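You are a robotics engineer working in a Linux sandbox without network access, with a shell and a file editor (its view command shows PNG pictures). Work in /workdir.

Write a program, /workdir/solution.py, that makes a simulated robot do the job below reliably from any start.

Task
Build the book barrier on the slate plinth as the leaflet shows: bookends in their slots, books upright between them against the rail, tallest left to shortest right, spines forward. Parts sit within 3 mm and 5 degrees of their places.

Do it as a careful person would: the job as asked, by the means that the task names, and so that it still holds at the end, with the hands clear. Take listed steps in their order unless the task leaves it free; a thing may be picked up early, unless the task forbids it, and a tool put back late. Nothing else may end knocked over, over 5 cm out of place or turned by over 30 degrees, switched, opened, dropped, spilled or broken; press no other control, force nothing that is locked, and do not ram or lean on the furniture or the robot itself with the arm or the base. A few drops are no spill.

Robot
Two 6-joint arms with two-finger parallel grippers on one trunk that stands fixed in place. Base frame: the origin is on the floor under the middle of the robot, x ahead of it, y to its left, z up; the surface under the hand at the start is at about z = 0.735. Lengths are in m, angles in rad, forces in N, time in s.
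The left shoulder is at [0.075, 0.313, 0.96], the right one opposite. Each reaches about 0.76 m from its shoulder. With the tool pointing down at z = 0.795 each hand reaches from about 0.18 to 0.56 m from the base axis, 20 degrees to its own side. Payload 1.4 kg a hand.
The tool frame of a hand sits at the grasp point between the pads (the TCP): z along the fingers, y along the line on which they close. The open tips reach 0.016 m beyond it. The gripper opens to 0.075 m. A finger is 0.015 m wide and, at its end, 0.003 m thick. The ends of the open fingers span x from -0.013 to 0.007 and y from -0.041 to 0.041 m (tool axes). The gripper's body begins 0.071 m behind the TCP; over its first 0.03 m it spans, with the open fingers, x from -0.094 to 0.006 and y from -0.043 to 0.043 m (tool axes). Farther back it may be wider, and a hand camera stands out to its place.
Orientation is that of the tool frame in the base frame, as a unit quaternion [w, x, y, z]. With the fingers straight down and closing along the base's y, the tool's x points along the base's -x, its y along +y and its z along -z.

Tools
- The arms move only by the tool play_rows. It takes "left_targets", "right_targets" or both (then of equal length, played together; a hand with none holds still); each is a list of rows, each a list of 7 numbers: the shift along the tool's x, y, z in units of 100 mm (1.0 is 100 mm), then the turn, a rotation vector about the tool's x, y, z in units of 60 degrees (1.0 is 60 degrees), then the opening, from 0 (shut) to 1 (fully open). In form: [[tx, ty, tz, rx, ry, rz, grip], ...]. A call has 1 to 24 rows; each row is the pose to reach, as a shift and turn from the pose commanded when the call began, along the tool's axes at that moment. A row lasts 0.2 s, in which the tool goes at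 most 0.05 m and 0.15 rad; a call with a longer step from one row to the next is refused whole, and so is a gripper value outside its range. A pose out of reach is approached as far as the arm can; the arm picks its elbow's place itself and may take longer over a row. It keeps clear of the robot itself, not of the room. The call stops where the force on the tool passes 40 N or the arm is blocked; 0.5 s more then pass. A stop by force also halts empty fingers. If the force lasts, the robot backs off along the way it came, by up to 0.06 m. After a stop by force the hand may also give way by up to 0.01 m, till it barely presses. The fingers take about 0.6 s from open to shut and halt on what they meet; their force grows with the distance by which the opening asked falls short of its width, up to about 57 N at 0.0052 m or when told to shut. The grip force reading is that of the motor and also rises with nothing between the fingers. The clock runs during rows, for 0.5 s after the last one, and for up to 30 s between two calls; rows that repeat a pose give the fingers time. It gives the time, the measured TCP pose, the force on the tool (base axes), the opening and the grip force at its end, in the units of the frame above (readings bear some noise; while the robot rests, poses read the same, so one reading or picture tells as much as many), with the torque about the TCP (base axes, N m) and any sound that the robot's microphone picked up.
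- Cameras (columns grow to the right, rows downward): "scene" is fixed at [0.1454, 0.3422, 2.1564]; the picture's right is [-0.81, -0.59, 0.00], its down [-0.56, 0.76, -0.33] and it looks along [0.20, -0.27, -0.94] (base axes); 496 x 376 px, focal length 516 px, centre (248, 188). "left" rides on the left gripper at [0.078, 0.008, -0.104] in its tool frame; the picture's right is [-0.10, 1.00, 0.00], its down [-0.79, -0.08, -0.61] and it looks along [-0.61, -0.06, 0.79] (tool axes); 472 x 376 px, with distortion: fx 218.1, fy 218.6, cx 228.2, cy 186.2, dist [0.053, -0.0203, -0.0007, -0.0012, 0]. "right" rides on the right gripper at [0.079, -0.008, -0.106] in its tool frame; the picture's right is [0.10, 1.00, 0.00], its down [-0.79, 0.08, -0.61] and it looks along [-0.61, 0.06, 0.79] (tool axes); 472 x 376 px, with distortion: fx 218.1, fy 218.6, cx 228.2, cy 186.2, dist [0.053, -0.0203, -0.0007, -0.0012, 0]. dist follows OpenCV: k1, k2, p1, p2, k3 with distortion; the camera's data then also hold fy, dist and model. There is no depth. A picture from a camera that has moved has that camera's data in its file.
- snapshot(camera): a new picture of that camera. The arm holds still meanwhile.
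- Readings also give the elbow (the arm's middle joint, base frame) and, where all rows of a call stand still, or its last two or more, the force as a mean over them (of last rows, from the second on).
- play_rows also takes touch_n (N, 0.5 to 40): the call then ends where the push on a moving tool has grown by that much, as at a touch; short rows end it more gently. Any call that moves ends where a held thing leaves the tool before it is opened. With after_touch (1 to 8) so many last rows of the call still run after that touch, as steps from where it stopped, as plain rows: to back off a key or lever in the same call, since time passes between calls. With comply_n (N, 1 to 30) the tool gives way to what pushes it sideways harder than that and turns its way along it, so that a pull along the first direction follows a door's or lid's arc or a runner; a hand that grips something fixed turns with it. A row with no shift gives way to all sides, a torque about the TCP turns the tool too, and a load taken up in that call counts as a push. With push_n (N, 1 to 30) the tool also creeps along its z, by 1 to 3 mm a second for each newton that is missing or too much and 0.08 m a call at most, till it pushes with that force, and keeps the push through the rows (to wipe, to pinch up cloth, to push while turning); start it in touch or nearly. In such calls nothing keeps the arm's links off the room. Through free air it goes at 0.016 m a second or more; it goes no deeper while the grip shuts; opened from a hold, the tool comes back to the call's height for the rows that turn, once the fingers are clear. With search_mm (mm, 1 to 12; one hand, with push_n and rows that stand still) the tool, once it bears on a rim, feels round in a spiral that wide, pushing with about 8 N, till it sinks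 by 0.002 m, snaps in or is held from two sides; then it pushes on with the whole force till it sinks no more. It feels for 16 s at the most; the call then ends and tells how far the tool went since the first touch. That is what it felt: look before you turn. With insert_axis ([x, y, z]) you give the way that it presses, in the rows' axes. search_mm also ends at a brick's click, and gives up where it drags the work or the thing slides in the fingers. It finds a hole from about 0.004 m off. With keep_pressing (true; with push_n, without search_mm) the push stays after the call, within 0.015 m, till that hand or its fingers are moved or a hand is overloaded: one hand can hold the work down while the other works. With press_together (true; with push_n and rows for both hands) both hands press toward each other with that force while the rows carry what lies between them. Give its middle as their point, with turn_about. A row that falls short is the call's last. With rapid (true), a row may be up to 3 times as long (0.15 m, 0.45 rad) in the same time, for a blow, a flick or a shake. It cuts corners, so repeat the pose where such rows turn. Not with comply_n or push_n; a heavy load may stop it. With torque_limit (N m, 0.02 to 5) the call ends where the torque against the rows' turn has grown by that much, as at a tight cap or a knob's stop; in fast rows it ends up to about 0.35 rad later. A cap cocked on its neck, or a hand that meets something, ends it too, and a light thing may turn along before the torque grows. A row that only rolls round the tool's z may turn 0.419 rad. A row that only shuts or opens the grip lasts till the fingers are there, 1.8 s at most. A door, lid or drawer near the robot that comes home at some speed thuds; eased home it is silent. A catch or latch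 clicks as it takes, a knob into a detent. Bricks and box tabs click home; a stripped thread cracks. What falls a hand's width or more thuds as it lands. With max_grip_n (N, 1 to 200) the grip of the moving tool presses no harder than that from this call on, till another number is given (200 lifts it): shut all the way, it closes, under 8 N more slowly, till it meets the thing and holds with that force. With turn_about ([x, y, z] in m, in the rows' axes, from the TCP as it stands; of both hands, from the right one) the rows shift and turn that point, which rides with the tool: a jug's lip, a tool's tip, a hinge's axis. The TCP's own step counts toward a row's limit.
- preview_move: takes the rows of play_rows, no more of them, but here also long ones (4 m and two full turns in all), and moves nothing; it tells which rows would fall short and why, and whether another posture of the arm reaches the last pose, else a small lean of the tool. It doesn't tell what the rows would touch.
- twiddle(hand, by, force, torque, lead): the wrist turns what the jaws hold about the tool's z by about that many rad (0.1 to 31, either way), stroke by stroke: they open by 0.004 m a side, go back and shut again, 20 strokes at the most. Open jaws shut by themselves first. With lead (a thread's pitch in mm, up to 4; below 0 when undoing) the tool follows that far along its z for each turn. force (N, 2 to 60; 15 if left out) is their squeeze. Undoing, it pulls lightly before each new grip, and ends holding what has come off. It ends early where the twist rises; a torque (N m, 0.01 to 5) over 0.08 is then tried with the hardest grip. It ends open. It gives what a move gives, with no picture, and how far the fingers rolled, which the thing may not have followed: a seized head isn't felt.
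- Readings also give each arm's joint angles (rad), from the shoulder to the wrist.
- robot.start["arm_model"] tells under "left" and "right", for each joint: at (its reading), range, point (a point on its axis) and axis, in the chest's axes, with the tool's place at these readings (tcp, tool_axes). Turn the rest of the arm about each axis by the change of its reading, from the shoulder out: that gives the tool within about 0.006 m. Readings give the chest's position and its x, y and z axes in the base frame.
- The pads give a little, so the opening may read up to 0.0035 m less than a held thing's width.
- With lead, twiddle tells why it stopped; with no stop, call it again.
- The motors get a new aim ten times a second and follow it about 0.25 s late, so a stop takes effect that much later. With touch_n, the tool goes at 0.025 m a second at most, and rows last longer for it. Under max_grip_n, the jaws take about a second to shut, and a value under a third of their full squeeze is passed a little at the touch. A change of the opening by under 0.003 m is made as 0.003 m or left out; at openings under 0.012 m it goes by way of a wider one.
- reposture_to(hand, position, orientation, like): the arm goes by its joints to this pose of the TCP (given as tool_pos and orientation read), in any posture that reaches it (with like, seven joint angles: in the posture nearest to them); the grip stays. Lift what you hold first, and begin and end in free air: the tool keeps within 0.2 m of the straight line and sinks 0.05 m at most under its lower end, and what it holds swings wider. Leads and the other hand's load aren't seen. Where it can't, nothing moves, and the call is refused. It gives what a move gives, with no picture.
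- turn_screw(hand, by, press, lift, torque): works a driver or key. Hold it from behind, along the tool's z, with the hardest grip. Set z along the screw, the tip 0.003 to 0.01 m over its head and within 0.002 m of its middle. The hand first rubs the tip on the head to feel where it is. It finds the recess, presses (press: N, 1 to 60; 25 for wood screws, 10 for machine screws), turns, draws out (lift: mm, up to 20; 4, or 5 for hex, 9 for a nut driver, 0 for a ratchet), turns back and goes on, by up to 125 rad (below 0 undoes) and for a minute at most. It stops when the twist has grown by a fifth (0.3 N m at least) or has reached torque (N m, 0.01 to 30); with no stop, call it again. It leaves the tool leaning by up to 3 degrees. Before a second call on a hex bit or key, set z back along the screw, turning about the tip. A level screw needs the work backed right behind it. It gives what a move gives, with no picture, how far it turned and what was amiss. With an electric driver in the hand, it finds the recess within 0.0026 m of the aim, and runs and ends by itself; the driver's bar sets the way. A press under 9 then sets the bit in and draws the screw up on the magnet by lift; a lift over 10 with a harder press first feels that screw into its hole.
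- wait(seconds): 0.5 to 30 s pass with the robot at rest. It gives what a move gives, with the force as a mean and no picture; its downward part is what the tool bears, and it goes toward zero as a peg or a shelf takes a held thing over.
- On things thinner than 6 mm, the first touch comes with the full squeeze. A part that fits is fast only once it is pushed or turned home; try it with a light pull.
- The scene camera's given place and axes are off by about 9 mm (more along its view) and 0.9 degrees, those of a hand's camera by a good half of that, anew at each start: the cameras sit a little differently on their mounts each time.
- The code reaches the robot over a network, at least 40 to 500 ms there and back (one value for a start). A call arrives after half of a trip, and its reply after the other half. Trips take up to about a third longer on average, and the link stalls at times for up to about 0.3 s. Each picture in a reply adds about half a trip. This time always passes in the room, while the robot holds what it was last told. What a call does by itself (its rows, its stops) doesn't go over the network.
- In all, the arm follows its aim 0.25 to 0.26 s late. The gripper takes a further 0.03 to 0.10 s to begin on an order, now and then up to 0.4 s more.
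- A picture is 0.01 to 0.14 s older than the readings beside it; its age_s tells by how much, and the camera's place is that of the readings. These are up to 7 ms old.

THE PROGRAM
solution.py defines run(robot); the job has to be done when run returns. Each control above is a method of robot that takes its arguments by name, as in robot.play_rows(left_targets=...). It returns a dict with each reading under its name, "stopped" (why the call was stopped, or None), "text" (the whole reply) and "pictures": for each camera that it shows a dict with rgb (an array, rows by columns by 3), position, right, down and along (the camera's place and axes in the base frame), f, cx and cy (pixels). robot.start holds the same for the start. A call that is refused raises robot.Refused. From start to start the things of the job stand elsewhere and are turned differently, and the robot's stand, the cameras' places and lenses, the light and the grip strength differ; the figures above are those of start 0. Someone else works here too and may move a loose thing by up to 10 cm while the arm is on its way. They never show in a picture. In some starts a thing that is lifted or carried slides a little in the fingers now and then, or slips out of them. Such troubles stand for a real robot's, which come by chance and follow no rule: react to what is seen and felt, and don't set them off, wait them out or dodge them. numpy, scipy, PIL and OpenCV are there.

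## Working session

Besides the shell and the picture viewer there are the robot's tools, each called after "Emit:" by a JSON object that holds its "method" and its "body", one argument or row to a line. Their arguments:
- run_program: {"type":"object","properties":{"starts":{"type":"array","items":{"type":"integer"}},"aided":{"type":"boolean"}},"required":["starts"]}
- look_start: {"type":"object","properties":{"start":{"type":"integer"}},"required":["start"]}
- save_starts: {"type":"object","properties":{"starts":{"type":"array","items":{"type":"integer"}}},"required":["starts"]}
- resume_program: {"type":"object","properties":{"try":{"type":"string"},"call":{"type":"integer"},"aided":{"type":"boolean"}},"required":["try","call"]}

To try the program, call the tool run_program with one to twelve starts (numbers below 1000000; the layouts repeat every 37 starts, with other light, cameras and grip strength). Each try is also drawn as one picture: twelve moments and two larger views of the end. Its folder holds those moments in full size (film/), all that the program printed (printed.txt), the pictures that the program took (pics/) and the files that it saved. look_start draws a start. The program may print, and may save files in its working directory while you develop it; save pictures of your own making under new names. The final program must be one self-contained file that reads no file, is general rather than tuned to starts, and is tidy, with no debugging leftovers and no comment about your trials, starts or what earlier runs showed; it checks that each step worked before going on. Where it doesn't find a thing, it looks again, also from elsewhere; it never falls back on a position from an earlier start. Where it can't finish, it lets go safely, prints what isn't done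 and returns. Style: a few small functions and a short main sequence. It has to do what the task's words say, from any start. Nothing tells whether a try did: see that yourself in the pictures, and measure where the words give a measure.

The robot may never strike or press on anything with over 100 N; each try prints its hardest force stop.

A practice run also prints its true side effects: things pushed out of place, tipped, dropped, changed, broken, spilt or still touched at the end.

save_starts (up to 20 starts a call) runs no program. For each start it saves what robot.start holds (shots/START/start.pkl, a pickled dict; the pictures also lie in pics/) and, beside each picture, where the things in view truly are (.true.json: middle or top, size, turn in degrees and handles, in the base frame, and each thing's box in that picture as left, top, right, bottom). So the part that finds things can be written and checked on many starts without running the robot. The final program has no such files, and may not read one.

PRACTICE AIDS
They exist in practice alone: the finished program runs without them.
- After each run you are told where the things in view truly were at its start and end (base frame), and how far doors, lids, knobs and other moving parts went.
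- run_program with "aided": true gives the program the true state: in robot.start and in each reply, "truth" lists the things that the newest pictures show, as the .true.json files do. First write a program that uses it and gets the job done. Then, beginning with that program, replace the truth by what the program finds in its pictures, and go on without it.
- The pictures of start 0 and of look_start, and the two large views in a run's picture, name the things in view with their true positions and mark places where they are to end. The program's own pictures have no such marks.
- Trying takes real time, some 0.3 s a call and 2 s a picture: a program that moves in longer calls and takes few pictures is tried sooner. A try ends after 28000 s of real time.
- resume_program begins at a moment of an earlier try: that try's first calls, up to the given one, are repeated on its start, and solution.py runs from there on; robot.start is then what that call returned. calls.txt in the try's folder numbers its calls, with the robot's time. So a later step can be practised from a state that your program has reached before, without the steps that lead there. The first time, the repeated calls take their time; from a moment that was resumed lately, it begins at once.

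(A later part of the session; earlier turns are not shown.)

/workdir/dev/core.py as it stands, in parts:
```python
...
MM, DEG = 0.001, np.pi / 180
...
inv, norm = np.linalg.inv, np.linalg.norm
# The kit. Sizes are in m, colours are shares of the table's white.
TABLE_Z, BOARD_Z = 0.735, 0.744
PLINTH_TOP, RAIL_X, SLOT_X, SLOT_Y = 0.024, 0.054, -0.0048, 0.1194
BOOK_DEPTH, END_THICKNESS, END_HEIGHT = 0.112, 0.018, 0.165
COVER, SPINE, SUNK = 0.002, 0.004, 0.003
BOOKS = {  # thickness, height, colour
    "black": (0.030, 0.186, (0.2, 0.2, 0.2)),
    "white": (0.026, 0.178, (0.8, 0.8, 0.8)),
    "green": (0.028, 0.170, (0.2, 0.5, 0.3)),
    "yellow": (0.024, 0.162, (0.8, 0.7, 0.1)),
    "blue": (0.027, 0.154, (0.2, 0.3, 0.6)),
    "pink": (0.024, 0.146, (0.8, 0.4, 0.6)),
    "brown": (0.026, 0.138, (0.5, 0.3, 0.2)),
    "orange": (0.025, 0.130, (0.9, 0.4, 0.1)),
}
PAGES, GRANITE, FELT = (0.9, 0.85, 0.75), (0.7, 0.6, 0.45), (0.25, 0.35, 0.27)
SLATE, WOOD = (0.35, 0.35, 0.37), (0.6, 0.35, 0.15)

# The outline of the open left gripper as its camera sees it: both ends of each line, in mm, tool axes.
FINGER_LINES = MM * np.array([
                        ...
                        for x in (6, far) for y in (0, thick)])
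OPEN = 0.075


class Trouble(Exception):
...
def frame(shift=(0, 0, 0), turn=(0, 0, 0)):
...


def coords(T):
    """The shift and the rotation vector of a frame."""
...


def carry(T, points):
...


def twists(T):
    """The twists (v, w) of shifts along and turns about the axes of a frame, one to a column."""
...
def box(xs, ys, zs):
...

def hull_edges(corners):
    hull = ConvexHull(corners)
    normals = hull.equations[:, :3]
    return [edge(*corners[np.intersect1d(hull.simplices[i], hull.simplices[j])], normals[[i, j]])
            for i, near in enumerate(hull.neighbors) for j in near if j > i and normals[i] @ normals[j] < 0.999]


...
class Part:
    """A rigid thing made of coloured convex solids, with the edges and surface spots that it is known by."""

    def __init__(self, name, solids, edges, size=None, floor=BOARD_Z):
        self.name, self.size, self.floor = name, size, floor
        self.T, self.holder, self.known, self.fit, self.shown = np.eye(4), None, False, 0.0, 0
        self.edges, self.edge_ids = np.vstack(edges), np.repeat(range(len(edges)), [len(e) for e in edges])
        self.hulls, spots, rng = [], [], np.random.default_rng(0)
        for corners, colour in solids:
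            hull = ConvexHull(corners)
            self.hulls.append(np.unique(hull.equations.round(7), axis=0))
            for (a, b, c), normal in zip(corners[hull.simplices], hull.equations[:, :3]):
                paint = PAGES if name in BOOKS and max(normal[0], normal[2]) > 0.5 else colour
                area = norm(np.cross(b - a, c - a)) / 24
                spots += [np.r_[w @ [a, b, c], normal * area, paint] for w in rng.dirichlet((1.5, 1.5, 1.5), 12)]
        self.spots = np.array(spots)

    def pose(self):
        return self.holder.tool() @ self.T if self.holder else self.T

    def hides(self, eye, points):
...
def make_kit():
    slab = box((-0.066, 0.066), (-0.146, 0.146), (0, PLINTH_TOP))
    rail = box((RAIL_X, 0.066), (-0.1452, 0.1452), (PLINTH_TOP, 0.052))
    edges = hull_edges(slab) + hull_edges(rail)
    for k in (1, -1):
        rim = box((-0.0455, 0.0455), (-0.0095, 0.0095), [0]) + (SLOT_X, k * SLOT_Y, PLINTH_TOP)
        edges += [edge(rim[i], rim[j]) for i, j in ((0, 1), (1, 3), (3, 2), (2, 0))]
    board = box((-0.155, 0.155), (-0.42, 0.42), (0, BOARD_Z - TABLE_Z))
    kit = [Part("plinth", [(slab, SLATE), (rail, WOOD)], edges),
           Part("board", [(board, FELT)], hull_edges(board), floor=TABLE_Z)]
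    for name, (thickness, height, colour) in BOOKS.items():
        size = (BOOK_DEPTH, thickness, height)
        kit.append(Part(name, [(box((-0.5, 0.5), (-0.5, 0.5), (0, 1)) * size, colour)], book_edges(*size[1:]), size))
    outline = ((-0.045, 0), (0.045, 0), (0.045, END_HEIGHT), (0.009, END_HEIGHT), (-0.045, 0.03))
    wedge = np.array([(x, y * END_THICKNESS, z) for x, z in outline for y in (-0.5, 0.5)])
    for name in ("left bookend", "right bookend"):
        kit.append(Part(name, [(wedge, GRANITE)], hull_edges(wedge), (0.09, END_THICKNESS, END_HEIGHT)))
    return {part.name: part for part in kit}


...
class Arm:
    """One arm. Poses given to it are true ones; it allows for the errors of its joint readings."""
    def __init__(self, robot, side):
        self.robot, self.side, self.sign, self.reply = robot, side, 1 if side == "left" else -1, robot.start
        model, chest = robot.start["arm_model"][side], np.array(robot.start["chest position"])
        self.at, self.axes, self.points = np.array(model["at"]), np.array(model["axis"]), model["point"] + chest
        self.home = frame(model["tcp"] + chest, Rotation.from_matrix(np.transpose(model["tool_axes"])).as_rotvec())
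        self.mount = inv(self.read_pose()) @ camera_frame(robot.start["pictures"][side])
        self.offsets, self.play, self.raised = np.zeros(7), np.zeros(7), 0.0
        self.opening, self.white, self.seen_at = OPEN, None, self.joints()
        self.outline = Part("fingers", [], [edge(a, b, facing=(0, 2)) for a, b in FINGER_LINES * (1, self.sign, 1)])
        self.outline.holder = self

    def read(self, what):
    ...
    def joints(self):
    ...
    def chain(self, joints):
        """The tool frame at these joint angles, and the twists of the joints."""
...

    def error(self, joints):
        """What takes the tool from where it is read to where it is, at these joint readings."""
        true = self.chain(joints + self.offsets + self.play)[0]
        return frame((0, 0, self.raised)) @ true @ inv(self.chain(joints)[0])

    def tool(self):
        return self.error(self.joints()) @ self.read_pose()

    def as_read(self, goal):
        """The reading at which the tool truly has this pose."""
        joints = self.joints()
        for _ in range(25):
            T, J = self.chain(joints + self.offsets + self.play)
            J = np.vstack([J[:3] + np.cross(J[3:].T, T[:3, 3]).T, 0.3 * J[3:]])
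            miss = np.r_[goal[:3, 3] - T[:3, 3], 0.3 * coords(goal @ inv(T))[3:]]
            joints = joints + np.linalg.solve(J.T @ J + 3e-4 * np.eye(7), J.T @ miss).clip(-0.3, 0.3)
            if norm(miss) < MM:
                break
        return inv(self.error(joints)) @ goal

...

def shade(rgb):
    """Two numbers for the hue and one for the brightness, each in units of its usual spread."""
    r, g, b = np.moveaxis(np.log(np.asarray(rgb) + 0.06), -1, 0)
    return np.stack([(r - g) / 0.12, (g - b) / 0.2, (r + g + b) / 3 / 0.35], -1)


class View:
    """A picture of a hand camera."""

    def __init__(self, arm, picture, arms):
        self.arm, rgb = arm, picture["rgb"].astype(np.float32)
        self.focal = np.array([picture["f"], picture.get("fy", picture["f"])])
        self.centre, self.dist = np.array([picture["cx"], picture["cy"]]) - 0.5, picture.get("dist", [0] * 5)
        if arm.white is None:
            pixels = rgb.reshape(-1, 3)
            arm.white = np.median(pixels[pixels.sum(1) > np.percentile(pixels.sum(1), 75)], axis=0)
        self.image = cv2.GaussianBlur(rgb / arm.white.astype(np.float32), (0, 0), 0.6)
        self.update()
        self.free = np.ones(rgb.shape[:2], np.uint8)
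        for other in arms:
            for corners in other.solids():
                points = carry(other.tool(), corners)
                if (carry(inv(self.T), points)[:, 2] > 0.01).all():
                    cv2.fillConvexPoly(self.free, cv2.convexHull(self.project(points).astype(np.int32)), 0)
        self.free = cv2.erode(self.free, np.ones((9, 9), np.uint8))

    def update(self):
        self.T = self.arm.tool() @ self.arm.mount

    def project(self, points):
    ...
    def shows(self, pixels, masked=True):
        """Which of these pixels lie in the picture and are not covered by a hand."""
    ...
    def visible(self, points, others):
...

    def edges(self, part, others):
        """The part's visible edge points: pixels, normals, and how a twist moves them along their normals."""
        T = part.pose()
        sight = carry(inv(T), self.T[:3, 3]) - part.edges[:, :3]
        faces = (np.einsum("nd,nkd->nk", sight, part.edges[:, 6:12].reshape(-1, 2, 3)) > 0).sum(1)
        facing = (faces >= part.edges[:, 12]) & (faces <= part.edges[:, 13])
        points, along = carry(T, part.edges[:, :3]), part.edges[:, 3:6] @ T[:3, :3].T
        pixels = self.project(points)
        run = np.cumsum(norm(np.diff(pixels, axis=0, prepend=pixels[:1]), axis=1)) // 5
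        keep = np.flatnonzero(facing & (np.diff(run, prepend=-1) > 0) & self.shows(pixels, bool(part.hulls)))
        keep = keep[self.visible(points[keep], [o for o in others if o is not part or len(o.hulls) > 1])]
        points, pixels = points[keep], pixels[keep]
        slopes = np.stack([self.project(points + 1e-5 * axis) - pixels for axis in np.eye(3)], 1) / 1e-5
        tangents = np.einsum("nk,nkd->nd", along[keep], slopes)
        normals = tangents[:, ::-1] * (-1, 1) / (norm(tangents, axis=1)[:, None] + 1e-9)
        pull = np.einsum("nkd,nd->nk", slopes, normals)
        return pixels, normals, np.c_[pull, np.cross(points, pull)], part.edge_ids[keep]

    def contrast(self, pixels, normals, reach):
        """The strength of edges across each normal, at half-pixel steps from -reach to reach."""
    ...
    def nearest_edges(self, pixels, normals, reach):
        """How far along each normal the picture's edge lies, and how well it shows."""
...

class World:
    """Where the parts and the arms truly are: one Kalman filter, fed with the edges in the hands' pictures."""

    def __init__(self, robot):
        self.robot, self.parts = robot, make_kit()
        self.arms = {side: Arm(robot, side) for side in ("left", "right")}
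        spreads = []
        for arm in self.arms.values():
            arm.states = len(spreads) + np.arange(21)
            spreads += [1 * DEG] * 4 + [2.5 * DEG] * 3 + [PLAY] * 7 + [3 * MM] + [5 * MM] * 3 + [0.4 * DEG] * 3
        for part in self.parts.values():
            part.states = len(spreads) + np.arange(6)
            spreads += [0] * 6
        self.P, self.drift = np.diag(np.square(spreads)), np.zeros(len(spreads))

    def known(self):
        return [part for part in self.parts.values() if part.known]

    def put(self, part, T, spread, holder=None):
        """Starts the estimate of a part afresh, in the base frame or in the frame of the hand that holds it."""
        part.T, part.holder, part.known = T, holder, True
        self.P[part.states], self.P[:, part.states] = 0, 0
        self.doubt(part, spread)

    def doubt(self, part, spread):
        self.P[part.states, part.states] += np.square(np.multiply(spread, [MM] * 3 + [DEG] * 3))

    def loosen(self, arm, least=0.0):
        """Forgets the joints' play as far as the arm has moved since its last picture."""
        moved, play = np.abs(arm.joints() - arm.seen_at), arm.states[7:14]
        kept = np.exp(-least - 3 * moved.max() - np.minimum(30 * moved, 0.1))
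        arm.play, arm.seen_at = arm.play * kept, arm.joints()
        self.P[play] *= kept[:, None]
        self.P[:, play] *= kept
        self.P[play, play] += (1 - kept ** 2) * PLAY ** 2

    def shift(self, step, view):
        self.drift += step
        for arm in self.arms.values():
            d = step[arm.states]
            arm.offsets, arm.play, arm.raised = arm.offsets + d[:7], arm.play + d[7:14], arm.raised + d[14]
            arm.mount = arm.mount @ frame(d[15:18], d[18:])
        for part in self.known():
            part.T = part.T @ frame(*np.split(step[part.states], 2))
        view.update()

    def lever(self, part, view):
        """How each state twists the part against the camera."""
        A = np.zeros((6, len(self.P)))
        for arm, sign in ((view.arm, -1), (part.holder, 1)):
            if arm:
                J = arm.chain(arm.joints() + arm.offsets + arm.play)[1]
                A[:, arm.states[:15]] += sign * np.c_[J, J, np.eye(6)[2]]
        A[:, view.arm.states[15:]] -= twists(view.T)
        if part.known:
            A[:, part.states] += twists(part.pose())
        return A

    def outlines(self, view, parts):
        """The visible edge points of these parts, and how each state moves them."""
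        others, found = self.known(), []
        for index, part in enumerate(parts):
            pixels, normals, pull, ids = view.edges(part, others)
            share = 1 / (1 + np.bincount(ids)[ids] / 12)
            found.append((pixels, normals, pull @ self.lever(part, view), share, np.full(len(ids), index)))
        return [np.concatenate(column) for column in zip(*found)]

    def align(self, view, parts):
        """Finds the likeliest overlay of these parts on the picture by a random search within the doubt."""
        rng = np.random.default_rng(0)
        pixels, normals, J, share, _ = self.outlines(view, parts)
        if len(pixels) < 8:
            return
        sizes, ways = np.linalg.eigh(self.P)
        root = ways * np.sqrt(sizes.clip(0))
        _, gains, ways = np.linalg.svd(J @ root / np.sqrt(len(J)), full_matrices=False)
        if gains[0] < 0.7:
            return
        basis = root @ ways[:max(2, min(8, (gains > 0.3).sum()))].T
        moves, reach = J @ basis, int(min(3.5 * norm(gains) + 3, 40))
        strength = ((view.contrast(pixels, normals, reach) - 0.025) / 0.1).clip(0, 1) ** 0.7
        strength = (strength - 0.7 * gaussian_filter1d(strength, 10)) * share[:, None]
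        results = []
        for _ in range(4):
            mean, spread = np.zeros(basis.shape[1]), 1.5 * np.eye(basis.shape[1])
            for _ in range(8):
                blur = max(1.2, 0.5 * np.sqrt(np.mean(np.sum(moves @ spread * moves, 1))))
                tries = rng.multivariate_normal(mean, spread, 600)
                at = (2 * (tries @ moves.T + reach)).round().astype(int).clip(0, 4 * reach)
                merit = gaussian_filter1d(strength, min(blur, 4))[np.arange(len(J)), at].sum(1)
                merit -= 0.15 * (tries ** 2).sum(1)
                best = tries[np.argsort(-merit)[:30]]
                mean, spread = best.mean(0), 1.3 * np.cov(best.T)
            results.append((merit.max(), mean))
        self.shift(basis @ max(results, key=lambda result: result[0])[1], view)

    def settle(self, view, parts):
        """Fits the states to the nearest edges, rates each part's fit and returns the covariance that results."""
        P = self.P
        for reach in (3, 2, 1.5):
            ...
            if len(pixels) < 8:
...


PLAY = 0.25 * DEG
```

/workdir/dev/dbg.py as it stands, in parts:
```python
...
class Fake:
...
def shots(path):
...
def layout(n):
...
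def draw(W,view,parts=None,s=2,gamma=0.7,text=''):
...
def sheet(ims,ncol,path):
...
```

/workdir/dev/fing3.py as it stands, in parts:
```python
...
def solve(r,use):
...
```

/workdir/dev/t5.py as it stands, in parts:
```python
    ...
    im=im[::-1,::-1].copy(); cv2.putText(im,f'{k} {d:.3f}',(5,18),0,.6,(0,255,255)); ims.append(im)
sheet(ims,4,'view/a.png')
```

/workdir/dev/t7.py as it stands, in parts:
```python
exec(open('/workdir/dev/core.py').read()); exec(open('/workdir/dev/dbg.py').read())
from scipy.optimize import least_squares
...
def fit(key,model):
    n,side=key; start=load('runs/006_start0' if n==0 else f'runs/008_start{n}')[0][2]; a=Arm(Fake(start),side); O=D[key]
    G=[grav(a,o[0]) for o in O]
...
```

```bash
cd /workdir; python - <<'E'
s=open('dev/core.py').read()
def rep(a,b,new):
    global s
    i=s.index(a); j=s.index(b,i) if b else len(s); s=s[:i]+new+s[j:]
rep('BOOKS = {  #','# The outline of the open','''BOOKS = {  # thickness, height, colour
    "black": (0.030, 0.186, (0.34, 0.33, 0.33)),
    "white": (0.026, 0.178, (1.10, 1.07, 1.03)),
    "green": (0.028, 0.170, (0.35, 0.53, 0.37)),
    "yellow": (0.024, 0.162, (1.00, 0.86, 0.30)),
    "blue": (0.027, 0.154, (0.41, 0.53, 0.75)),
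    "pink": (0.024, 0.146, (0.98, 0.67, 0.74)),
    "brown": (0.026, 0.138, (0.68, 0.48, 0.36)),
    "orange": (0.025, 0.130, (1.05, 0.51, 0.31)),
}
PAGES, GRANITE, FELT = (0.97, 0.90, 0.78), (0.78, 0.71, 0.57), (0.27, 0.31, 0.26)
SLATE, WOOD = (0.36, 0.36, 0.375), (0.48, 0.34, 0.19)

''')
s=s.replace('RAIL_X, SLOT_X, SLOT_Y = 0.024, 0.054,','RAIL_X, SLOT_X, SLOT_Y = 0.024, 0.0555,')
s=s.replace('OPEN = 0.075\n','OPEN = 0.075\nPLAY = 0.25 * DEG  # how much of a joint\'s error changes with the posture\n')
s=s.replace('''def hull_edges(corners):''','''def hull_edges(corners, facing=(1, 2)):''').replace("normals[[i, j]])\n","normals[[i, j]], facing)\n")
s=s.replace("(RAIL_X, 0.066), (-0.1452, 0.1452), (PLINTH_TOP, 0.052))","(RAIL_X - 0.0005, 0.066), (-0.1452, 0.1452), (PLINTH_TOP - 0.0005, 0.0517))")
s=s.replace("edges = hull_edges(slab) + hull_edges(rail)","edges = [e for e in hull_edges(slab) + hull_edges(rail) if e[0, 2] > PLINTH_TOP - 0.0001]")
s=s.replace("hull_edges(board), floor","hull_edges(board, (1, 1)), floor")
s=s.replace("self.T, self.holder, self.known, self.fit, self.shown = np.eye(4), None, False, 0.0, 0","self.T, self.state, self.holder = np.eye(4), np.zeros(6), None\n        self.known, self.sure, self.fit, self.shown = False, False, 0.0, 0")
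s=s.replace('''                area = norm(np.cross(b - a, c - a)) / 24
''','''                area = norm(np.cross(b - a, c - a)) / 24
                if abs(normal[1]) > 0.5:  # sides lie in shade and are often hidden
                    paint, area = np.multiply(paint, 0.55), 0.3 * area
''')
s=s.replace('''        return self.holder.tool() @ self.T if self.holder else self.T
''','''        return (self.holder.tool() if self.holder else np.eye(4)) @ self.T @ frame(*np.split(self.state, 2))
''')
s=s.replace("self.offsets, self.play, self.raised = np.zeros(7), np.zeros(7), 0.0","self.state = np.zeros(26)  # joint offsets, joint play, the shoulder's shift and turn, the camera's")
rep('    def error(self, joints):','    def tool(self):','''    def true_chain(self, joints):
        T, J = self.chain(joints + self.state[:7] + self.state[7:14])
        return frame(self.state[14:17], self.state[17:20]) @ T, J

    def error(self, joints):
        """What takes the tool from where it is read to where it is, at these joint readings."""
        return self.true_chain(joints)[0] @ inv(self.chain(joints)[0])

''')
s=s.replace("T, J = self.chain(joints + self.offsets + self.play)\n            J = np.vstack","T, J = self.true_chain(joints)\n            J = np.vstack")
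s=s.replace("self.T = self.arm.tool() @ self.arm.mount","self.T = self.arm.tool() @ self.arm.mount @ frame(self.arm.state[20:23], self.arm.state[23:])")
rep('def shade','class View','''def tint(rgb):
    """Two numbers for the hue and one for the brightness, each in units of its usual spread."""
    r, g, b = np.moveaxis(np.asarray(rgb), -1, 0)
    grey = (r + g + b) / 3 + 0.15
    return np.stack([(r - g) / grey / 0.08, (g - b) / grey / 0.11, np.log(grey) / 0.25], -1)


''')
s=s.replace("        self.update()\n        self.free","        self.tints = tint(cv2.medianBlur(self.image, 3))\n        self.update()\n        self.free")
rep('    def edges(self, part, others):','        """The part\'s visible edge','''    def likeness(self, part, poses, others=()):
        """For each pose of the part: how well its colours match where it shows, and what share of it shows."""
        points = np.einsum("pij,nj->pni", poses[:, :3, :3], part.spots[:, :3]) + poses[:, None, :3, 3]
        sight = self.T[:3, 3] - points
        area = np.einsum("pij,nj,pni->pn", poses[:, :3, :3], part.spots[:, 3:6], sight, optimize=True).clip(0)
        area /= norm(sight, axis=2) ** 3
        pixels = self.project(points)
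        shown = self.shows(pixels) & self.visible(points.reshape(-1, 3), others).reshape(area.shape)
        u, v = np.moveaxis((pixels * shown[..., None]).round().astype(int), -1, 0)
        match = np.exp(-0.5 * np.square(self.tints[v, u] - tint(part.spots[:, 6:])).sum(2))
        seen = (area * shown).sum(1) + 1e-12
        return (match * area * shown).sum(1) / seen, seen / (area.sum(1) + 1e-9)

    def candidates(self, part, count):
        """The standing poses within the arms' reach at which the part's colours match best."""
        step = 0.008 if part.size else 0.02
        poses = np.tile(np.eye(4), (len(grid := box(np.arange(0.3, 0.8, step), np.arange(-0.6, 0.6, step), [part.floor])), 1, 1))
        poses[:, :3, 3] = grid
        poses, rng, found = poses[self.shows(self.project(grid + (0, 0, 0.02)), False)], np.random.default_rng(0), []

        def merit(tries):
            match, share = self.likeness(part, tries)
            return (match - 0.1) * np.sqrt(share)

        merits = merit(poses)
        while len(found) < count and len(poses):
            best = poses[merits.argmax()]
            for size in (1, 0.5):
                steps = rng.normal(size=(150, 6)) * size * (step, step, 0, 0, 0, 20 * DEG)
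                tries = np.array([best] + [best @ frame(d[:3], d[3:]) for d in steps])
                best = tries[merit(tries).argmax()]
            found.append(best)
            far = norm(poses[:, :3, 3] - poses[merits.argmax(), :3, 3], axis=1) > 3 * step
            poses, merits = poses[far], merits[far]
        return found

    def edges(self, part, others):
''')
rep('class World:',None,'''class World:
    """Where the parts and the arms truly are: one Kalman filter, fed with the edges in the hands' pictures."""

    def __init__(self, robot):
        self.robot, self.parts = robot, make_kit()
        self.arms = {side: Arm(robot, side) for side in ("left", "right")}
        things = [*self.arms.values(), *self.parts.values()]
        self.x, first = np.zeros(sum(len(thing.state) for thing in things)), 0
        self.P = np.zeros((len(self.x), len(self.x)))
        for thing in things:
            last = first + len(thing.state)
            thing.index, thing.state, first = np.arange(first, last), self.x[first:last], last
        for arm in self.arms.values():
            spread = np.r_[DEG * np.repeat([1, 2.3], [4, 3]), [PLAY] * 7, MM * np.array([7, 7, 4]),
                           DEG * np.array([0.3, 0.6, 0.5]), [5 * MM] * 3, [0.5 * DEG] * 3]
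            self.P[arm.index, arm.index] = spread ** 2

    def known(self):
        return [part for part in self.parts.values() if part.known]

    def put(self, part, T, spread, holder=None):
        """Starts the estimate of a part afresh, in the base frame or in the frame of the hand that holds it."""
        part.T, part.holder, part.known, part.state[:] = T, holder, True, 0
        self.P[part.index], self.P[:, part.index] = 0, 0
        self.doubt(part, spread)

    def doubt(self, part, spread):
        """Notes that a part may have moved by so many mm along and degrees about its axes."""
        self.P[part.index, part.index] += np.square(np.multiply(spread, [MM] * 3 + [DEG] * 3))
        part.sure = False

    def loosen(self, arm, extra=0.0):
        """Forgets the joints' play as far as the arm has moved since it was last seen."""
        moved, play = np.abs(arm.joints() - arm.seen_at), arm.index[7:14]
        kept = np.exp(-2 * moved.max() - np.minimum(30 * moved, 0.1))
        arm.seen_at = arm.joints()
        self.x[play] *= kept
        self.P[play] *= kept[:, None]
        self.P[:, play] *= kept
        self.P[play, play] += (1 - kept ** 2) * PLAY ** 2 + extra ** 2

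    def lever(self, part, view):
        """How each state twists the part against the camera."""
        A = np.zeros((6, len(self.x)))
        for arm, sign in ((view.arm, -1), (part.holder, 1)):
            if arm:
                J = arm.true_chain(arm.joints())[1]
                A[:, arm.index[:20]] += sign * np.c_[J, J, np.eye(6)]
        A[:, view.arm.index[20:]] -= twists(view.T)
        if part.known:
            A[:, part.index] += twists(part.pose())
        return A

    def outlines(self, view, parts):
        """The visible edge points of these parts: pixels, normals, how the states move them, weights, owners."""
        view.update()
        others, found = self.known(), []
        for owner, part in enumerate(parts):
            pixels, normals, pull, ids = view.edges(part, others)
            weight = 1 / (1 + np.bincount(ids)[ids] / 12)
            found.append((pixels, normals, pull @ self.lever(part, view), weight, np.full(len(ids), owner)))
        return [np.concatenate(column) for column in zip(*found)]

    def align(self, view, parts):
        """Finds the likeliest overlay of these parts on the picture by a random search within the doubt."""
        pixels, normals, J, weight, _ = self.outlines(view, parts)
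        if len(pixels) < 8:
            return
        sizes, ways = np.linalg.eigh(self.P)
        root, rng = ways * np.sqrt(sizes.clip(0)), np.random.default_rng(0)
        _, gains, ways = np.linalg.svd(J @ root / np.sqrt(len(J)), full_matrices=False)
        if gains[0] < 0.6:
            return
        basis = root @ ways[:np.clip((gains > 0.3).sum(), 2, 8)].T
        moves, reach = J @ basis, int(min(3.5 * norm(gains) + 3, 40))
        strength = ((view.contrast(pixels, normals, reach) - 0.025) / 0.1).clip(0, 1) ** 0.7
        strength = (strength - 0.7 * gaussian_filter1d(strength, 10)) * weight[:, None]
        results = []
        for _ in range(4):
            mean, spread = np.zeros(basis.shape[1]), 1.5 * np.eye(basis.shape[1])
            for _ in range(8):
                blur = np.clip(0.5 * np.sqrt(np.mean(np.sum(moves @ spread * moves, 1))), 1.2, 4)
                tries = rng.multivariate_normal(mean, spread, 500)
                at = (2 * (tries @ moves.T + reach)).round().astype(int).clip(0, 4 * reach)
                merit = gaussian_filter1d(strength, blur)[np.arange(len(J)), at].sum(1) - 0.15 * (tries ** 2).sum(1)
                best = tries[np.argsort(-merit)[:25]]
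                mean, spread = best.mean(0), 1.3 * np.cov(best.T)
            results.append((merit.max(), mean))
        self.x += basis @ max(results, key=lambda result: result[0])[1]

    def settle(self, view, parts):
        """Overlays these parts on the picture and rates each. Returns the fit of all, and the states and
        covariance that it implies; the filter itself stays as it was."""
        prior, P, good = self.x.copy(), self.P, np.zeros(1)
        self.align(view, parts)
        for reach in (3, 2, 1.5):
            pixels, normals, J, weight, owners = self.outlines(view, parts)
            if len(pixels) < 8:
                P, good, owners = self.P, np.zeros(1), np.full(1, -1)
                break
            misses, trust = view.nearest_edges(pixels, normals, reach)
            left, drift = misses, self.x - prior
            for _ in range(3):
                weights = weight * trust / (1 + (left / (0.35 * reach)) ** 2) ** 2 / 0.4 ** 2
                P = np.linalg.solve(np.eye(len(P)) + self.P @ (J.T * weights) @ J, self.P)
                step = P @ (J.T @ (weights * (misses + J @ drift))) - drift
                left = misses - J @ step
            self.x += step
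            good = trust * np.exp(-(left / 0.8) ** 2)
        view.update()
        for owner, part in enumerate(parts):
            part.shown = (owners == owner).sum()
            part.fit = good[owners == owner].sum() / max(part.shown, 1)
            if part.known:
                others = [other for other in self.known() if other is not part]
                part.match, part.share = np.ravel(view.likeness(part, part.pose()[None], others))
        x, self.x[:] = self.x.copy(), prior
        return good.mean(), x, (P + P.T) / 2

    def fuse(self, view, parts, least=0.42):
        """Takes in what the picture says of these parts, if they fit it."""
        fit, x, P = self.settle(view, parts)
        if fit >= least:
            self.x[:], self.P = x, P
        view.update()
        return fit >= least

    def find(self, view, part):
        """Searches the picture for a part whose place is not known."""
        results = []
        for pose in view.candidates(part, 3):
            self.put(part, pose, (8, 5, 0, 0, 0, 8) if part.size else (15, 15, 0, 0, 0, 4))
            fit, x, _ = self.settle(view, [part])
            view.update()
            if part.shown >= 25 and part.share > 0.3:
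                results.append((fit * part.match, fit, part.match, pose @ frame(*np.split(x[part.index], 2))))
        part.known = False
        merit, fit, match, pose = max(results, key=lambda result: result[0], default=(0, 0, 0, None))
        print('   ', part.name, [(round(r[1], 2), round(r[2], 2)) for r in results])
        if fit > 0.45 and match > 0.3:
            self.put(part, pose, (4, 3, 0, 0, 0, 3) if part.size else (15, 15, 0, 0, 0, 3))
            part.known = part.sure = self.fuse(view, [part])
        return part.known
''')
open('dev/core.py','w').write(s)
E
cat > dev/t8.py <<'E'
exec(open('/workdir/dev/core.py').read()); exec(open('/workdir/dev/dbg.py').read())
ims=[]
for n in map(int,sys.argv[1:]):
    start,S=shots(f'runs/008_start{n}'); L=layout(n); W=World(Fake(start)); t=time.time()
    for side in ('left','right'):
        a=W.arms[side]; mine=[x for x in S if x[0]==side]
        v=View(a,start['pictures'][side],W.arms.values()); a.white=None
        for i in (2,1,0):
            _,pic,r=mine[i]
            if i==2:
                a.reply=start; W.fuse(View(a,start['pictures'][side],W.arms.values()),[a.outline]); a.white=None
            for b in W.arms.values(): b.reply=r
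            W.loosen(a)
            v=View(a,pic,W.arms.values())
            if W.known(): ok=W.fuse(v,W.known()); print(side,i,ok,[(p.name,p.shown,round(p.fit,2),round(p.match,2)) for p in W.known() if p.shown>10])
            for p in W.parts.values():
                if not p.known and W.find(v,p): print('found',p.name,np.round((p.pose()[:2,3]-L[p.name])*1000,1),round(coords(p.pose())[5]/DEG,1),p.shown,round(p.share,2))
            ims.append(draw(W,v,s=1))
    print(time.time()-t)
sheet(ims,3,'view/a.png')
E
python dev/t8.py 22 2>&1 | sed 's/np.float64//g; s/np.int64//g; s/[()]//g'
```

```text
    plinth [0.86, 0.9, 0.85, 0.9, 0.85, 0.9]
found plinth [2.3 5.1] 1.3 179 0.96
    board [0.64, 0.2, 0.22, 0.61, 0.15, 0.55]
    black [0.12, 0.56, 0.08, 0.57, 0.06, 0.64]
    white [0.36, 0.09, 0.32, 0.09]
    green [0.22, 0.22, 0.22, 0.22, 0.38, 0.23]
    yellow [0.63, 0.59, 0.64, 0.61, 0.63, 0.6]
found yellow [14.9 25.1] 0.6 120 1.0
    blue [0.49, 0.29, 0.26, 0.35]
    pink [0.56, 0.28]
    brown [0.62, 0.5, 0.63, 0.5]
found brown [15.6 25.6] 0.4 109 0.82
    orange []
    left bookend [0.44, 0.65, 0.39, 0.62, 0.43, 0.67]
    right bookend [0.44, 0.65, 0.39, 0.62, 0.43, 0.67]
left 1 True ['plinth', 192, 0.84, 0.82, 'yellow', 98, 0.6, 0.63, 'brown', 110, 0.58, 0.65]
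    board [0.43, 0.67, 0.22, 0.64, 0.25, 0.63]
    black [0.4, 0.42, 0.19, 0.44, 0.29, 0.42]
    white [0.21, 0.45, 0.55, 0.72, 0.41, 0.31]
found white [13.3 25.8] 1.1 121 0.99
    green [0.28, 0.41, 0.31, 0.42, 0.28, 0.28]
    blue [0.7, 0.54, 0.28, 0.54, 0.7, 0.56]
found blue [11.2 24. ] 1.6 102 0.73
    pink [0.3, 0.61, 0.55, 0.53]
found pink [ 10.1 609.8] 1.5 113 0.97
    orange []
    left bookend [0.52, 0.82, 0.5, 0.83, 0.48, 0.84]
found left bookend [75.1 39. ] 2.3 39 0.69
    right bookend [0.65, 0.81, 0.31, 0.81]
found right bookend [ 45.4 574.1] 2.2 42 0.75
left 0 True ['plinth', 126, 0.84, 0.84, 'white', 99, 0.57, 0.87, 'yellow', 66, 0.7, 0.43, 'blue', 66, 0.5, 0.45, 'pink', 67, 0.1, 0.33, 'brown', 45, 0.67, 0.4, 'left bookend', 41, 0.05, 0.26, 'right bookend', 46, 0.39, 0.69]
    board [0.09, 0.5]
    black [0.09, 0.44, 0.1, 0.31, 0.16, 0.48]
    green [0.22, 0.32, 0.28, 0.15, 0.28, 0.22]
    orange [0.27, 0.38]
right 2 False ['plinth', 199, 0.27, 0.63, 'yellow', 26, 0.09, 0.26, 'left bookend', 29, 0.21, 0.45, 'right bookend', 75, 0.27, 0.67]
    board [0.44, 0.37, 0.62, 0.19, 0.56, 0.16]
    black [0.65, 0.5, 0.62, 0.49, 0.19, 0.34]
found black [5.2 5.2] 2.3 111 1.0
    green [0.69, 0.48, 0.28, 0.29, 0.35, 0.34]
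found green [10.9  4.3] 2.0 130 1.0
    orange [0.69, 0.44, 0.68, 0.41, 0.06, 0.32]
found orange [2.8 5.3] 2.3 66 0.73
right 1 True ['plinth', 109, 0.28, 0.73, 'black', 118, 0.67, 0.62, 'green', 122, 0.73, 0.73, 'orange', 98, 0.53, 0.41]
    board [0.2, 0.57, 0.34, 0.33]
right 0 True ['plinth', 68, 0.35, 0.73, 'black', 68, 0.52, 0.47, 'green', 92, 0.58, 0.58, 'orange', 68, 0.69, 0.33]
    board [0.59, 0.17]
28.0167818069458
```

```bash
cd /workdir; python - <<'E'
s=open('dev/core.py').read()
def rep(a,b,new):
    global s
    i=s.index(a); j=s.index(b,i) if b else len(s); s=s[:i]+new+s[j:]
rep('    board = box(','    for name, (thickness','''    kit = [Part("plinth", [(slab, SLATE), (rail, WOOD)], edges)]
''')
s=s.replace("PAGES, GRANITE, FELT = (0.97, 0.90, 0.78), (0.78, 0.71, 0.57), (0.27, 0.31, 0.26)","PAGES, GRANITE = (0.97, 0.90, 0.78), (0.78, 0.71, 0.57)")
s=s.replace("TABLE_Z, BOARD_Z = 0.735, 0.744","BOARD_Z = 0.744").replace("size=None, floor=BOARD_Z):","size=None):").replace("self.name, self.size, self.floor = name, size, floor","self.name, self.size = name, size")
s=s.replace('''def hull_edges(corners, facing=(1, 2)):''','''def hull_edges(corners):''').replace("normals[[i, j]], facing)\n","normals[[i, j]])\n")
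rep('    def candidates(self','    def edges(self','''    def candidates(self, part, others, count=3):
        """The standing poses within the arms' reach at which the part's colours match best."""
        step, rng, found = 0.008 if part.size else 0.02, np.random.default_rng(0), []
        grid = box(np.arange(0.3, 0.8, step), np.arange(-0.6, 0.6, step), [BOARD_Z])
        grid = grid[self.shows(self.project(grid + (0, 0, 0.04)), False)]
        for other in others:
            reach = np.ptp(other.edges[:, :3], axis=0)[:2] / 2 + (0.03, 0.008)
            grid = grid[(np.abs(carry(inv(other.pose()), grid)[:, :2]) > reach).any(1) | bool(other.holder)]
        poses = np.tile(np.eye(4), (len(grid), 1, 1))
        poses[:, :3, 3] = grid

        def merit(tries, in_front=()):
            match, share = self.likeness(part, tries, in_front)
            return (match - 0.1) * np.sqrt(share)

        merits = merit(poses)
        while len(found) < count and merits.max(initial=0) > 0.12:
            best = poses[merits.argmax()]
            merits[norm(grid - best[:3, 3], axis=1) < 3.1 * step] = 0
            for size in (1, 0.5):
                steps = rng.normal(size=(100, 6)) * size * (step, step, 0, 0, 0, 20 * DEG)
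                tries = np.array([best] + [best @ frame(d[:3], d[3:]) for d in steps])
                best = tries[merit(tries).argmax()]
            found.append(best)
        return found

''')
s=s.replace("def merit(tries, in_front=()):\n            match, share = self.likeness(part, tries, in_front)","def merit(tries):\n            match, share = self.likeness(part, tries)")
s=s.replace("def settle(self, view, parts):","def settle(self, view, parts, lead=0.0):").replace("        self.align(view, parts)\n        for reach","        self.x += lead\n        self.align(view, parts)\n        for reach")
s=s.replace("def fuse(self, view, parts, least=0.42):","def fuse(self, view, parts, lead=0.0, least=0.42):").replace("fit, x, P = self.settle(view, parts)","fit, x, P = self.settle(view, parts, lead)")
rep('    def find(self',None,'''    def reorient(self, view, part):
        """Takes in a picture in which a known part shows far from where the arm's readings put it."""
        A = inv(twists(part.pose())) @ self.lever(part, view)
        gain = self.P @ A.T @ inv(A @ self.P @ A.T + np.diag(np.repeat([8 * MM, 3 * DEG], 3) ** 2))
        return any(self.fuse(view, [part], gain @ coords(inv(part.pose()) @ pose), 0.55)
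                   for pose in view.candidates(part, []))

    def find(self, view, part):
        """Searches the picture for a part whose place is not known."""
        results, rivals = [], [self.parts[name] for name in BOOKS if part.name in BOOKS]
        for guess in view.candidates(part, self.known()):
            self.put(part, guess, (8, 5, 0, 0, 0, 8) if part.size else (15, 15, 0, 0, 0, 4))
            fit, x, _ = self.settle(view, [part])
            view.update()
            pose, part.known = guess @ frame(*np.split(x[part.index], 2)), False
            best = max(rivals, key=lambda rival: view.likeness(rival, pose[None], self.known())[0][0], default=part)
            print('   ', part.name, np.round(pose[:2, 3], 3), part.shown, np.round([part.share, fit, part.match], 2), best.name)
            if best is part and part.shown >= 35 and part.share > 0.4 and fit > 0.5 and part.match > 0.3:
                results.append((fit * part.match, pose))
        if results:
            self.put(part, max(results, key=lambda result: result[0])[1], (4, 3, 0, 0, 0, 3) if part.size else (15, 15, 0, 0, 0, 3))
            part.known = part.sure = self.fuse(view, [part])
        return part.known
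''')
open('dev/core.py','w').write(s)
E
cat > dev/t8.py <<'E'
exec(open('/workdir/dev/core.py').read()); exec(open('/workdir/dev/dbg.py').read())
ims=[]
for n in map(int,sys.argv[1:]):
    start,S=shots(f'runs/008_start{n}'); L=layout(n); W=World(Fake(start)); t=time.time(); PL=W.parts['plinth']; line=f'{n}:'
    for side in ('left','right'):
        a=W.arms[side]; mine=[x for x in S if x[0]==side]
        a.reply=start; W.fuse(View(a,start['pictures'][side],W.arms.values()),[a.outline]); a.white=None
        for i in (2,3,4,1,0):
            _,pic,r=mine[i]
            for b in W.arms.values(): b.reply=r
            W.loosen(a)
            v=View(a,pic,W.arms.values())
            if i==2: ok=W.reorient(v,PL) if PL.known else W.find(v,PL)
            else: ok=W.fuse(v,W.known())
            line+=f' {side[0]}{i}={PL.fit:.2f}'+('' if ok else '!!')
            if i in (4,1,0):
              for p in W.parts.values():
                if not p.known and (('left' if L[p.name][1]>.1 else 'right')==side or p.name in BOOKS) and W.find(v,p): line+=' '+p.name[:3]+p.name[-1]
            ims.append(draw(W,v,s=1))
    E={p.name:np.r_[((inv(PL.pose())@p.pose())[:2,3]-L[p.name]+L['plinth'])*1000,coords(inv(PL.pose())@p.pose())[5]/DEG] for p in W.known()}
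    print(line,round(time.time()-t)); print('  missing',[p.name for p in W.parts.values() if not p.known],'bad',{k:np.round(e,1) for k,e in E.items() if np.abs(e).max()>2.5})
sheet(ims[:10],5,'view/a.png')
E
python dev/t8.py 22 1 2 3 5 6 > /tmp/o1 2>&1 & python dev/t8.py 8 9 10 13 27 32 >/tmp/o2 2>&1; wait; grep -hv "^    " /tmp/o1 /tmp/o2
```

```text
22: l2=0.85 l3=0.83 l4=0.83 whie yelw bron l1=0.83 blue lefd l0=0.84 r2=0.85 r3=0.82 r4=0.77 blak gren pink r1=0.68 orae r0=0.88 55
  missing ['right bookend'] bad {}
1: l2=0.92 l3=0.91 l4=0.89 whie yelw blue bron l1=0.88 l0=0.88 r2=0.91 r3=0.89 r4=0.84 gren pink orae r1=0.87 blak rigd r0=0.89 66
  missing ['left bookend'] bad {'green': array([ 2.6, -2.2,  0.2]), 'right bookend': array([ 49.9, 612.9, -36.1])}
2: l2=0.92 l3=0.94 l4=0.92 blak yelw blue bron l1=0.90 l0=0.95 r2=0.90 r3=0.90 r4=0.86 gren pink orae r1=0.86 rigd r0=0.90 55
  missing ['white', 'left bookend'] bad {'black': array([-40.8, 560.2,  20.9]), 'right bookend': array([30.8,  2.1,  4.9])}
3: l2=0.92 l3=0.90 l4=0.91 yelw blue bron l1=0.85 lefd l0=0.90 whie r2=0.90 r3=0.87 r4=0.77 blak gren pink orae r1=0.88 rigd r0=0.90 52
  missing [] bad {'black': array([ 5. , -0.2, -0.7]), 'yellow': array([-4.8, -0.2, -0.3]), 'blue': array([-15.8,   0.2,   0.9]), 'right bookend': array([57. , 13.3,  7.6])}
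5: l2=0.91 l3=0.89 l4=0.91 yelw bron lefd l1=0.90 blue l0=0.91 whie r2=0.90 r3=0.88 r4=0.75 blak gren pink r1=0.71 rigd r0=0.55 60
  missing ['orange'] bad {'black': array([278.7, -24.2,   1.2]), 'left bookend': array([85.4, 16.9,  0. ]), 'right bookend': array([58.5, 13.4,  7.8])}
6: l2=0.94 l3=0.93 l4=0.93 yelw blue bron l1=0.91 gren lefd l0=0.87 r2=0.93 r3=0.92 r4=0.81 blak pink r1=0.57 orae rigd r0=0.96 49
  missing ['white'] bad {'black': array([0.7, 3.4, 4.3]), 'green': array([  2.9, 712.8,  -1.3]), 'blue': array([ -2.7,  26.8, -74.6]), 'left bookend': array([29.7,  5.6, -0.3]), 'right bookend': array([ 5.4, -1. , -0.2])}
8: l2=0.90 l3=0.86 l4=0.87 yelw bron l1=0.87 blue pink lefd l0=0.86 r2=0.91 r3=0.89 r4=0.82 blak gren orae r1=0.87 rigd r0=0.95 65
  missing ['white'] bad {'blue': array([ 21.3, -45. ,   0.6]), 'pink': array([  6.5, 714.2,   0.1]), 'right bookend': array([36.8, 11.2,  7.1])}
9: l2=0.92 l3=0.90 l4=0.86 whie yelw blue bron l1=0.89 l0=0.90 lefd r2=0.90 r3=0.83 r4=0.81 blak gren pink r1=0.79 orae r0=0.81 rigd 61
  missing [] bad {'blue': array([ 1. , -3.4, -4.4]), 'right bookend': array([39.1,  7.9,  0.3])}
10: l2=0.93 l3=0.92 l4=0.90 yelw blue bron lefd l1=0.88 l0=0.88 whie r2=0.86 r3=0.87 r4=0.84 blak gren pink orae r1=0.82 rigd r0=0.88 54
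  missing [] bad {'left bookend': array([74.9,  7.9,  0.1]), 'right bookend': array([40.2,  0.2,  2. ])}
13: l2=0.92 l3=0.91 l4=0.91 yelw bron l1=0.88 whie blue l0=0.90 lefd r2=0.87 r3=0.82 r4=0.77 pink orae r1=0.76 blak gren r0=0.81 rigd 67
  missing [] bad {'right bookend': array([37.8,  7.4,  0.4])}
27: l2=0.92 l3=0.92 l4=0.91 yelw bron lefd l1=0.89 blue l0=0.91 whie r2=0.93 r3=0.87 r4=0.86 gren pink r1=0.77 blak orae r0=0.91 50
  missing ['right bookend'] bad {'left bookend': array([2.7, 1.1, 0.2])}
32: l2=0.91 l3=0.87 l4=0.89 yelw blue bron lefd l1=0.87 l0=0.92 whie r2=0.94 r3=0.92 r4=0.84 blak gren pink rigd r1=0.70 orae r0=0.92 45
  missing [] bad {'blue': array([ 1.2, -1.4, -3.2]), 'left bookend': array([64.4, 12.1,  0.8]), 'right bookend': array([ 65.6, 609.3,   1.5])}
```

```bash
cd /workdir; python - <<'E'
s=open('dev/core.py').read()
def rep(a,b,new):
    global s
    i=s.index(a); j=s.index(b,i) if b else len(s); s=s[:i]+new+s[j:]
rep('    def likeness(self','    def edges(self','''    def likeness(self, spots, poses, others=()):
        """For each pose of these spots: how well their colours match where they show, and what share shows."""
        points = spots[:, :3] @ poses[:, :3, :3].transpose(0, 2, 1) + poses[:, None, :3, 3]
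        sight = self.T[:3, 3] - points
        area = (spots[:, 3:6] @ poses[:, :3, :3].transpose(0, 2, 1) * sight).sum(2).clip(0) / norm(sight, axis=2) ** 3
        pixels = self.project(points)
        shown = self.shows(pixels) & (area > 0)
        shown[shown] = self.visible(points[shown], others)
        u, v = np.moveaxis((pixels * shown[..., None]).round().astype(int), -1, 0)
        match = np.exp(-0.5 * np.square(self.tints[v, u] - tint(spots[:, 6:])).sum(2))
        seen = (area * shown).sum(1) + 1e-12
        return (match * area * shown).sum(1) / seen, seen / (area.sum(1) + 1e-9)

''')
s=s.replace("view.likeness(part, part.pose()[None], others)","view.likeness(part.spots, part.pose()[None], others)")
s=s.replace("self.spots = np.array(spots)","self.spots = rng.permutation([spot for spot in spots if spot[3] < 1e-9 and spot[5] > -1e-9])")
s=s.replace("rng.dirichlet((1.5, 1.5, 1.5), 12)","rng.dirichlet((1, 1, 1), 16)").replace("c - a)) / 24","c - a))")
rep('class World:','class World:','''def search(views, part, others, count=3):
    """The standing poses in the arms' reach at which the part's colours best match the pictures, with merits."""
    def merit(poses, spots=part.spots, in_front=()):
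        match, share = np.transpose([view.likeness(spots, poses, in_front) for view in views], (1, 0, 2))
        return (match * share).sum(0) / (share.sum(0) + 0.2 * len(views) ** 0.5)

    step, rng, found = 0.01 if part.size else 0.02, np.random.default_rng(0), []
    grid = box(np.arange(0.3, 0.8, step), np.arange(-0.6, 0.6, step), [BOARD_Z])
    for other in others:
        reach = np.ptp(other.edges[:, :3], axis=0)[:2] / 2 + (0.04, 0.008)
        grid = grid[(np.abs(carry(inv(other.pose()), grid)[:, :2]) > reach).any(1)]
    poses = np.tile(np.eye(4), (len(grid), 1, 1))
    poses[:, :3, 3] = grid
    merits = merit(poses, part.spots[:32])
    for _ in range(count):
        best = poses[merits.argmax()]
        merits[(np.abs(grid - best[:3, 3]) < (6.1 * step, 2.1 * step, 1)).all(1)] = 0
        for size in (1, 0.6, 0.3):
            steps = rng.normal(size=(50, 6)) * size * (2 * step, 0.6 * step, 0, 0, 0, 12 * DEG)
            tries = np.array([best] + [best @ frame(d[:3], d[3:]) for d in steps])
            best = tries[merit(tries).argmax()]
        found.append((merit(best[None], in_front=others)[0], best))
    return sorted(found, key=lambda result: -result[0])


''')
s=s.replace("for pose in view.candidates(part, []))","for _, pose in search([view], part, []))")
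rep('    def find(self',None,'''    def find(self, views, part):
        """Searches the pictures for a part whose place is not known."""
        results = search(views, part, self.known())
        merit, pose = results[0]
        print('   ', part.name, [(round(float(m), 2), *np.round(T[:2, 3], 3).tolist()) for m, T in results])
        if merit > 0.3:
            self.put(part, pose, (10, 4, 0, 0, 0, 5) if part.size else (15, 15, 0, 0, 0, 4))
        return part.known
''')
open('dev/core.py','w').write(s)
E
cat > dev/t8.py <<'E'
exec(open('/workdir/dev/core.py').read()); exec(open('/workdir/dev/dbg.py').read())
ims=[]
for n in map(int,sys.argv[1:]):
    start,S=shots(f'runs/008_start{n}'); L=layout(n); W=World(Fake(start)); t=time.time(); PL=W.parts['plinth']; line=f'{n}:'; V={}
    for side in ('left','right'):
        a=W.arms[side]; mine=[x for x in S if x[0]==side]; V[side]=[]
        a.reply=start; W.fuse(View(a,start['pictures'][side],W.arms.values()),[a.outline]); a.white=None
        for i in (2,3,4,1,0):
            _,pic,r=mine[i]
            for b in W.arms.values(): b.reply=r
            W.loosen(a)
            v=View(a,pic,W.arms.values()); V[side].append(v)
            if i==2: ok=W.reorient(v,PL) if PL.known else W.find([v],PL) and W.fuse(v,[PL])
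            else: ok=W.fuse(v,W.known())
            line+=f' {PL.fit:.2f}'+('' if ok else '!!')
    t1=time.time()-t
    for k in 'yellow orange blue green pink brown black white'.split()+['left bookend','right bookend']:
        p=W.parts[k]; W.find(V['left']+V['right'] if k in BOOKS else V[k.split()[0]],p)
    E={p.name:np.r_[((inv(PL.pose())@p.pose())[:2,3]-L[p.name]+L['plinth'])*1000,coords(inv(PL.pose())@p.pose())[5]/DEG] for p in W.known()}
    print(line,round(t1),round(time.time()-t)); print('  missing',[p.name for p in W.parts.values() if not p.known],*[k[:3]+str(np.round(e).astype(int)) for k,e in E.items() if k!='plinth'])
E
export OMP_NUM_THREADS=1 OPENBLAS_NUM_THREADS=1; python dev/t8.py 22 1 2 3 5 6 > /tmp/o1 2>&1 & python dev/t8.py 8 9 10 13 27 32 >/tmp/o2 2>&1; wait; grep -hv "^    " /tmp/o1 /tmp/o2; head -11 /tmp/o1
```

```text
22: 0.85 0.82 0.83 0.83 0.82 0.21!! 0.84 0.77 0.69 0.67 2 9
  missing ['blue', 'orange', 'right bookend'] bla[7 4 0] whi[ 355 -126   31] gre[ 6  0 -2] yel[8 7 3] pin[5 2 0] bro[9 6 4] lef[ 9  4 -4]
1: 0.92 0.91 0.89 0.89 0.78 0.91 0.91 0.87 0.82 0.74 1 9
  missing ['orange'] bla[2 1 3] whi[ 299 -142   14] gre[1 3 3] yel[ 5 -3  3] blu[ 7 -4  4] pin[  4 -10 -12] bro[ 6 -5  1] lef[56 -5 -8] rig[  6 539  -8]
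2: 0.93 0.94 0.92 0.85 0.70 0.20!! 0.90 0.87 0.79 0.65 2 9
  missing ['brown'] bla[5 1 1] whi[ 393 -384    6] gre[3 3 3] yel[4 4 1] blu[3 4 2] pin[7 3 2] ora[ -2 469  -1] lef[  16 -529  -34] rig[ 31 562 -21]
3: 0.92 0.90 0.91 0.88 0.83 0.90 0.87 0.79 0.71 0.57 1 9
  missing ['blue', 'right bookend'] bla[1 2 4] whi[ 359 -444   -5] gre[3 2 1] yel[-3  0  2] pin[1 2 1] bro[-5  1  2] ora[3 3 1] lef[ 1 -4 -1]
5: 0.91 0.88 0.91 0.88 0.84 0.90 0.87 0.74 0.70 0.55 1 9
  missing ['blue'] bla[5 2 3] whi[ 411 -449    0] gre[2 3 3] yel[-3  3  3] pin[3 3 2] bro[-4  3  5] ora[ 6  3 -2] lef[14  0 -4] rig[ 31 567  -8]
6: 0.94 0.93 0.92 0.92 0.87 0.93 0.93 0.83 0.57 0.51 1 9
  missing ['blue', 'brown'] bla[9 2 5] whi[ 405 -424    3] gre[6 3 3] yel[6 5 2] pin[5 3 2] ora[  1 470   7] lef[ 8  3 -1] rig[36  5  1]
8: 0.89 0.87 0.87 0.87 0.81 0.91 0.89 0.81 0.70 0.60 2 9
  missing ['blue'] bla[6 2 2] whi[ 341 -216   25] gre[3 4 2] yel[3 1 4] pin[6 3 2] bro[ 5 -1  4] ora[-2  2  3] lef[17 -3 -7] rig[ 23  -3 -13]
9: 0.92 0.90 0.86 0.86 0.76 0.90 0.85 0.82 0.80 0.69 1 9
  missing ['orange'] bla[9 1 0] whi[ 291 -208   21] gre[8 3 1] yel[10  5  3] blu[15  6  5] pin[10  0 -2] bro[13  3  2] lef[  62 -568  -38] rig[ 16 548  -5]
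10: 0.93 0.92 0.90 0.83 0.72 0.86 0.87 0.84 0.82 0.70 1 9
  missing [] bla[2 3 2] whi[ 388 -319    7] gre[3 4 3] yel[0 7 3] blu[3 8 4] pin[8 3 2] bro[-6  6  6] ora[6 5 1] lef[  55 -547  -45] rig[ 35 569  -5]
13: 0.92 0.91 0.92 0.87 0.83 0.87 0.82 0.77 0.78 0.67 1 9
  missing ['green', 'orange'] bla[ 6 -1 -3] whi[ 377 -280    5] yel[9 3 2] blu[9 5 5] pin[ 7 -2 -5] bro[13  3  3] lef[  73 -584  -44] rig[ 31 563  -6]
27: 0.91 0.91 0.92 0.90 0.86 0.93 0.89 0.87 0.77 0.70 2 9
  missing ['orange'] bla[-5  2  3] whi[ 311 -144   28] gre[ 6 -4 -4] yel[ 6 -5  1] blu[ 9 -2  3] pin[ 9  0 -1] bro[ 7 -5  2] lef[17 -6 -3] rig[ -4 527  -7]
32: 0.91 0.87 0.89 0.89 0.90 0.22!! 0.91 0.85 0.70 0.69 2 9
  missing ['blue', 'orange'] bla[  7 -11 -15] whi[ 304 -149   30] gre[ 3 -2 -4] yel[0 5 4] pin[9 4 2] bro[-5  3  6] lef[  46 -545  -51] rig[ 62 565 -49]
    plinth [(0.58, 0.467, 0.059), (0.39, 0.461, -0.057), (0.26, 0.449, -0.392)]
    yellow [(0.44, 0.482, 0.274), (0.4, 0.483, 0.28), (0.35, 0.468, 0.268)]
    orange [(0.22, 0.477, -0.13), (0.2, 0.389, 0.391), (0.2, 0.4, 0.343)]
    blue [(0.29, 0.471, 0.464), (0.21, 0.399, 0.452), (0.2, 0.321, 0.382)]
    green [(0.36, 0.482, -0.32), (0.18, 0.405, 0.39), (0.17, 0.308, 0.383)]
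    pink [(0.38, 0.469, -0.257), (0.37, 0.473, -0.26), (0.19, 0.389, 0.39)]
    brown [(0.44, 0.471, 0.334), (0.28, 0.44, 0.33), (0.2, 0.382, 0.39)]
    black [(0.34, 0.483, -0.194), (0.33, 0.487, -0.192), (0.27, 0.453, 0.389)]
    white [(0.61, 0.829, 0.264), (0.54, 0.482, 0.401), (0.48, 0.761, 0.169)]
    left bookend [(0.62, 0.646, 0.339), (0.54, 0.684, -0.209), (0.49, 0.819, 0.075)]
    right bookend [(0.15, 0.729, 0.426), (0.14, 0.697, 0.398), (0.13, 0.679, 0.371)]
```

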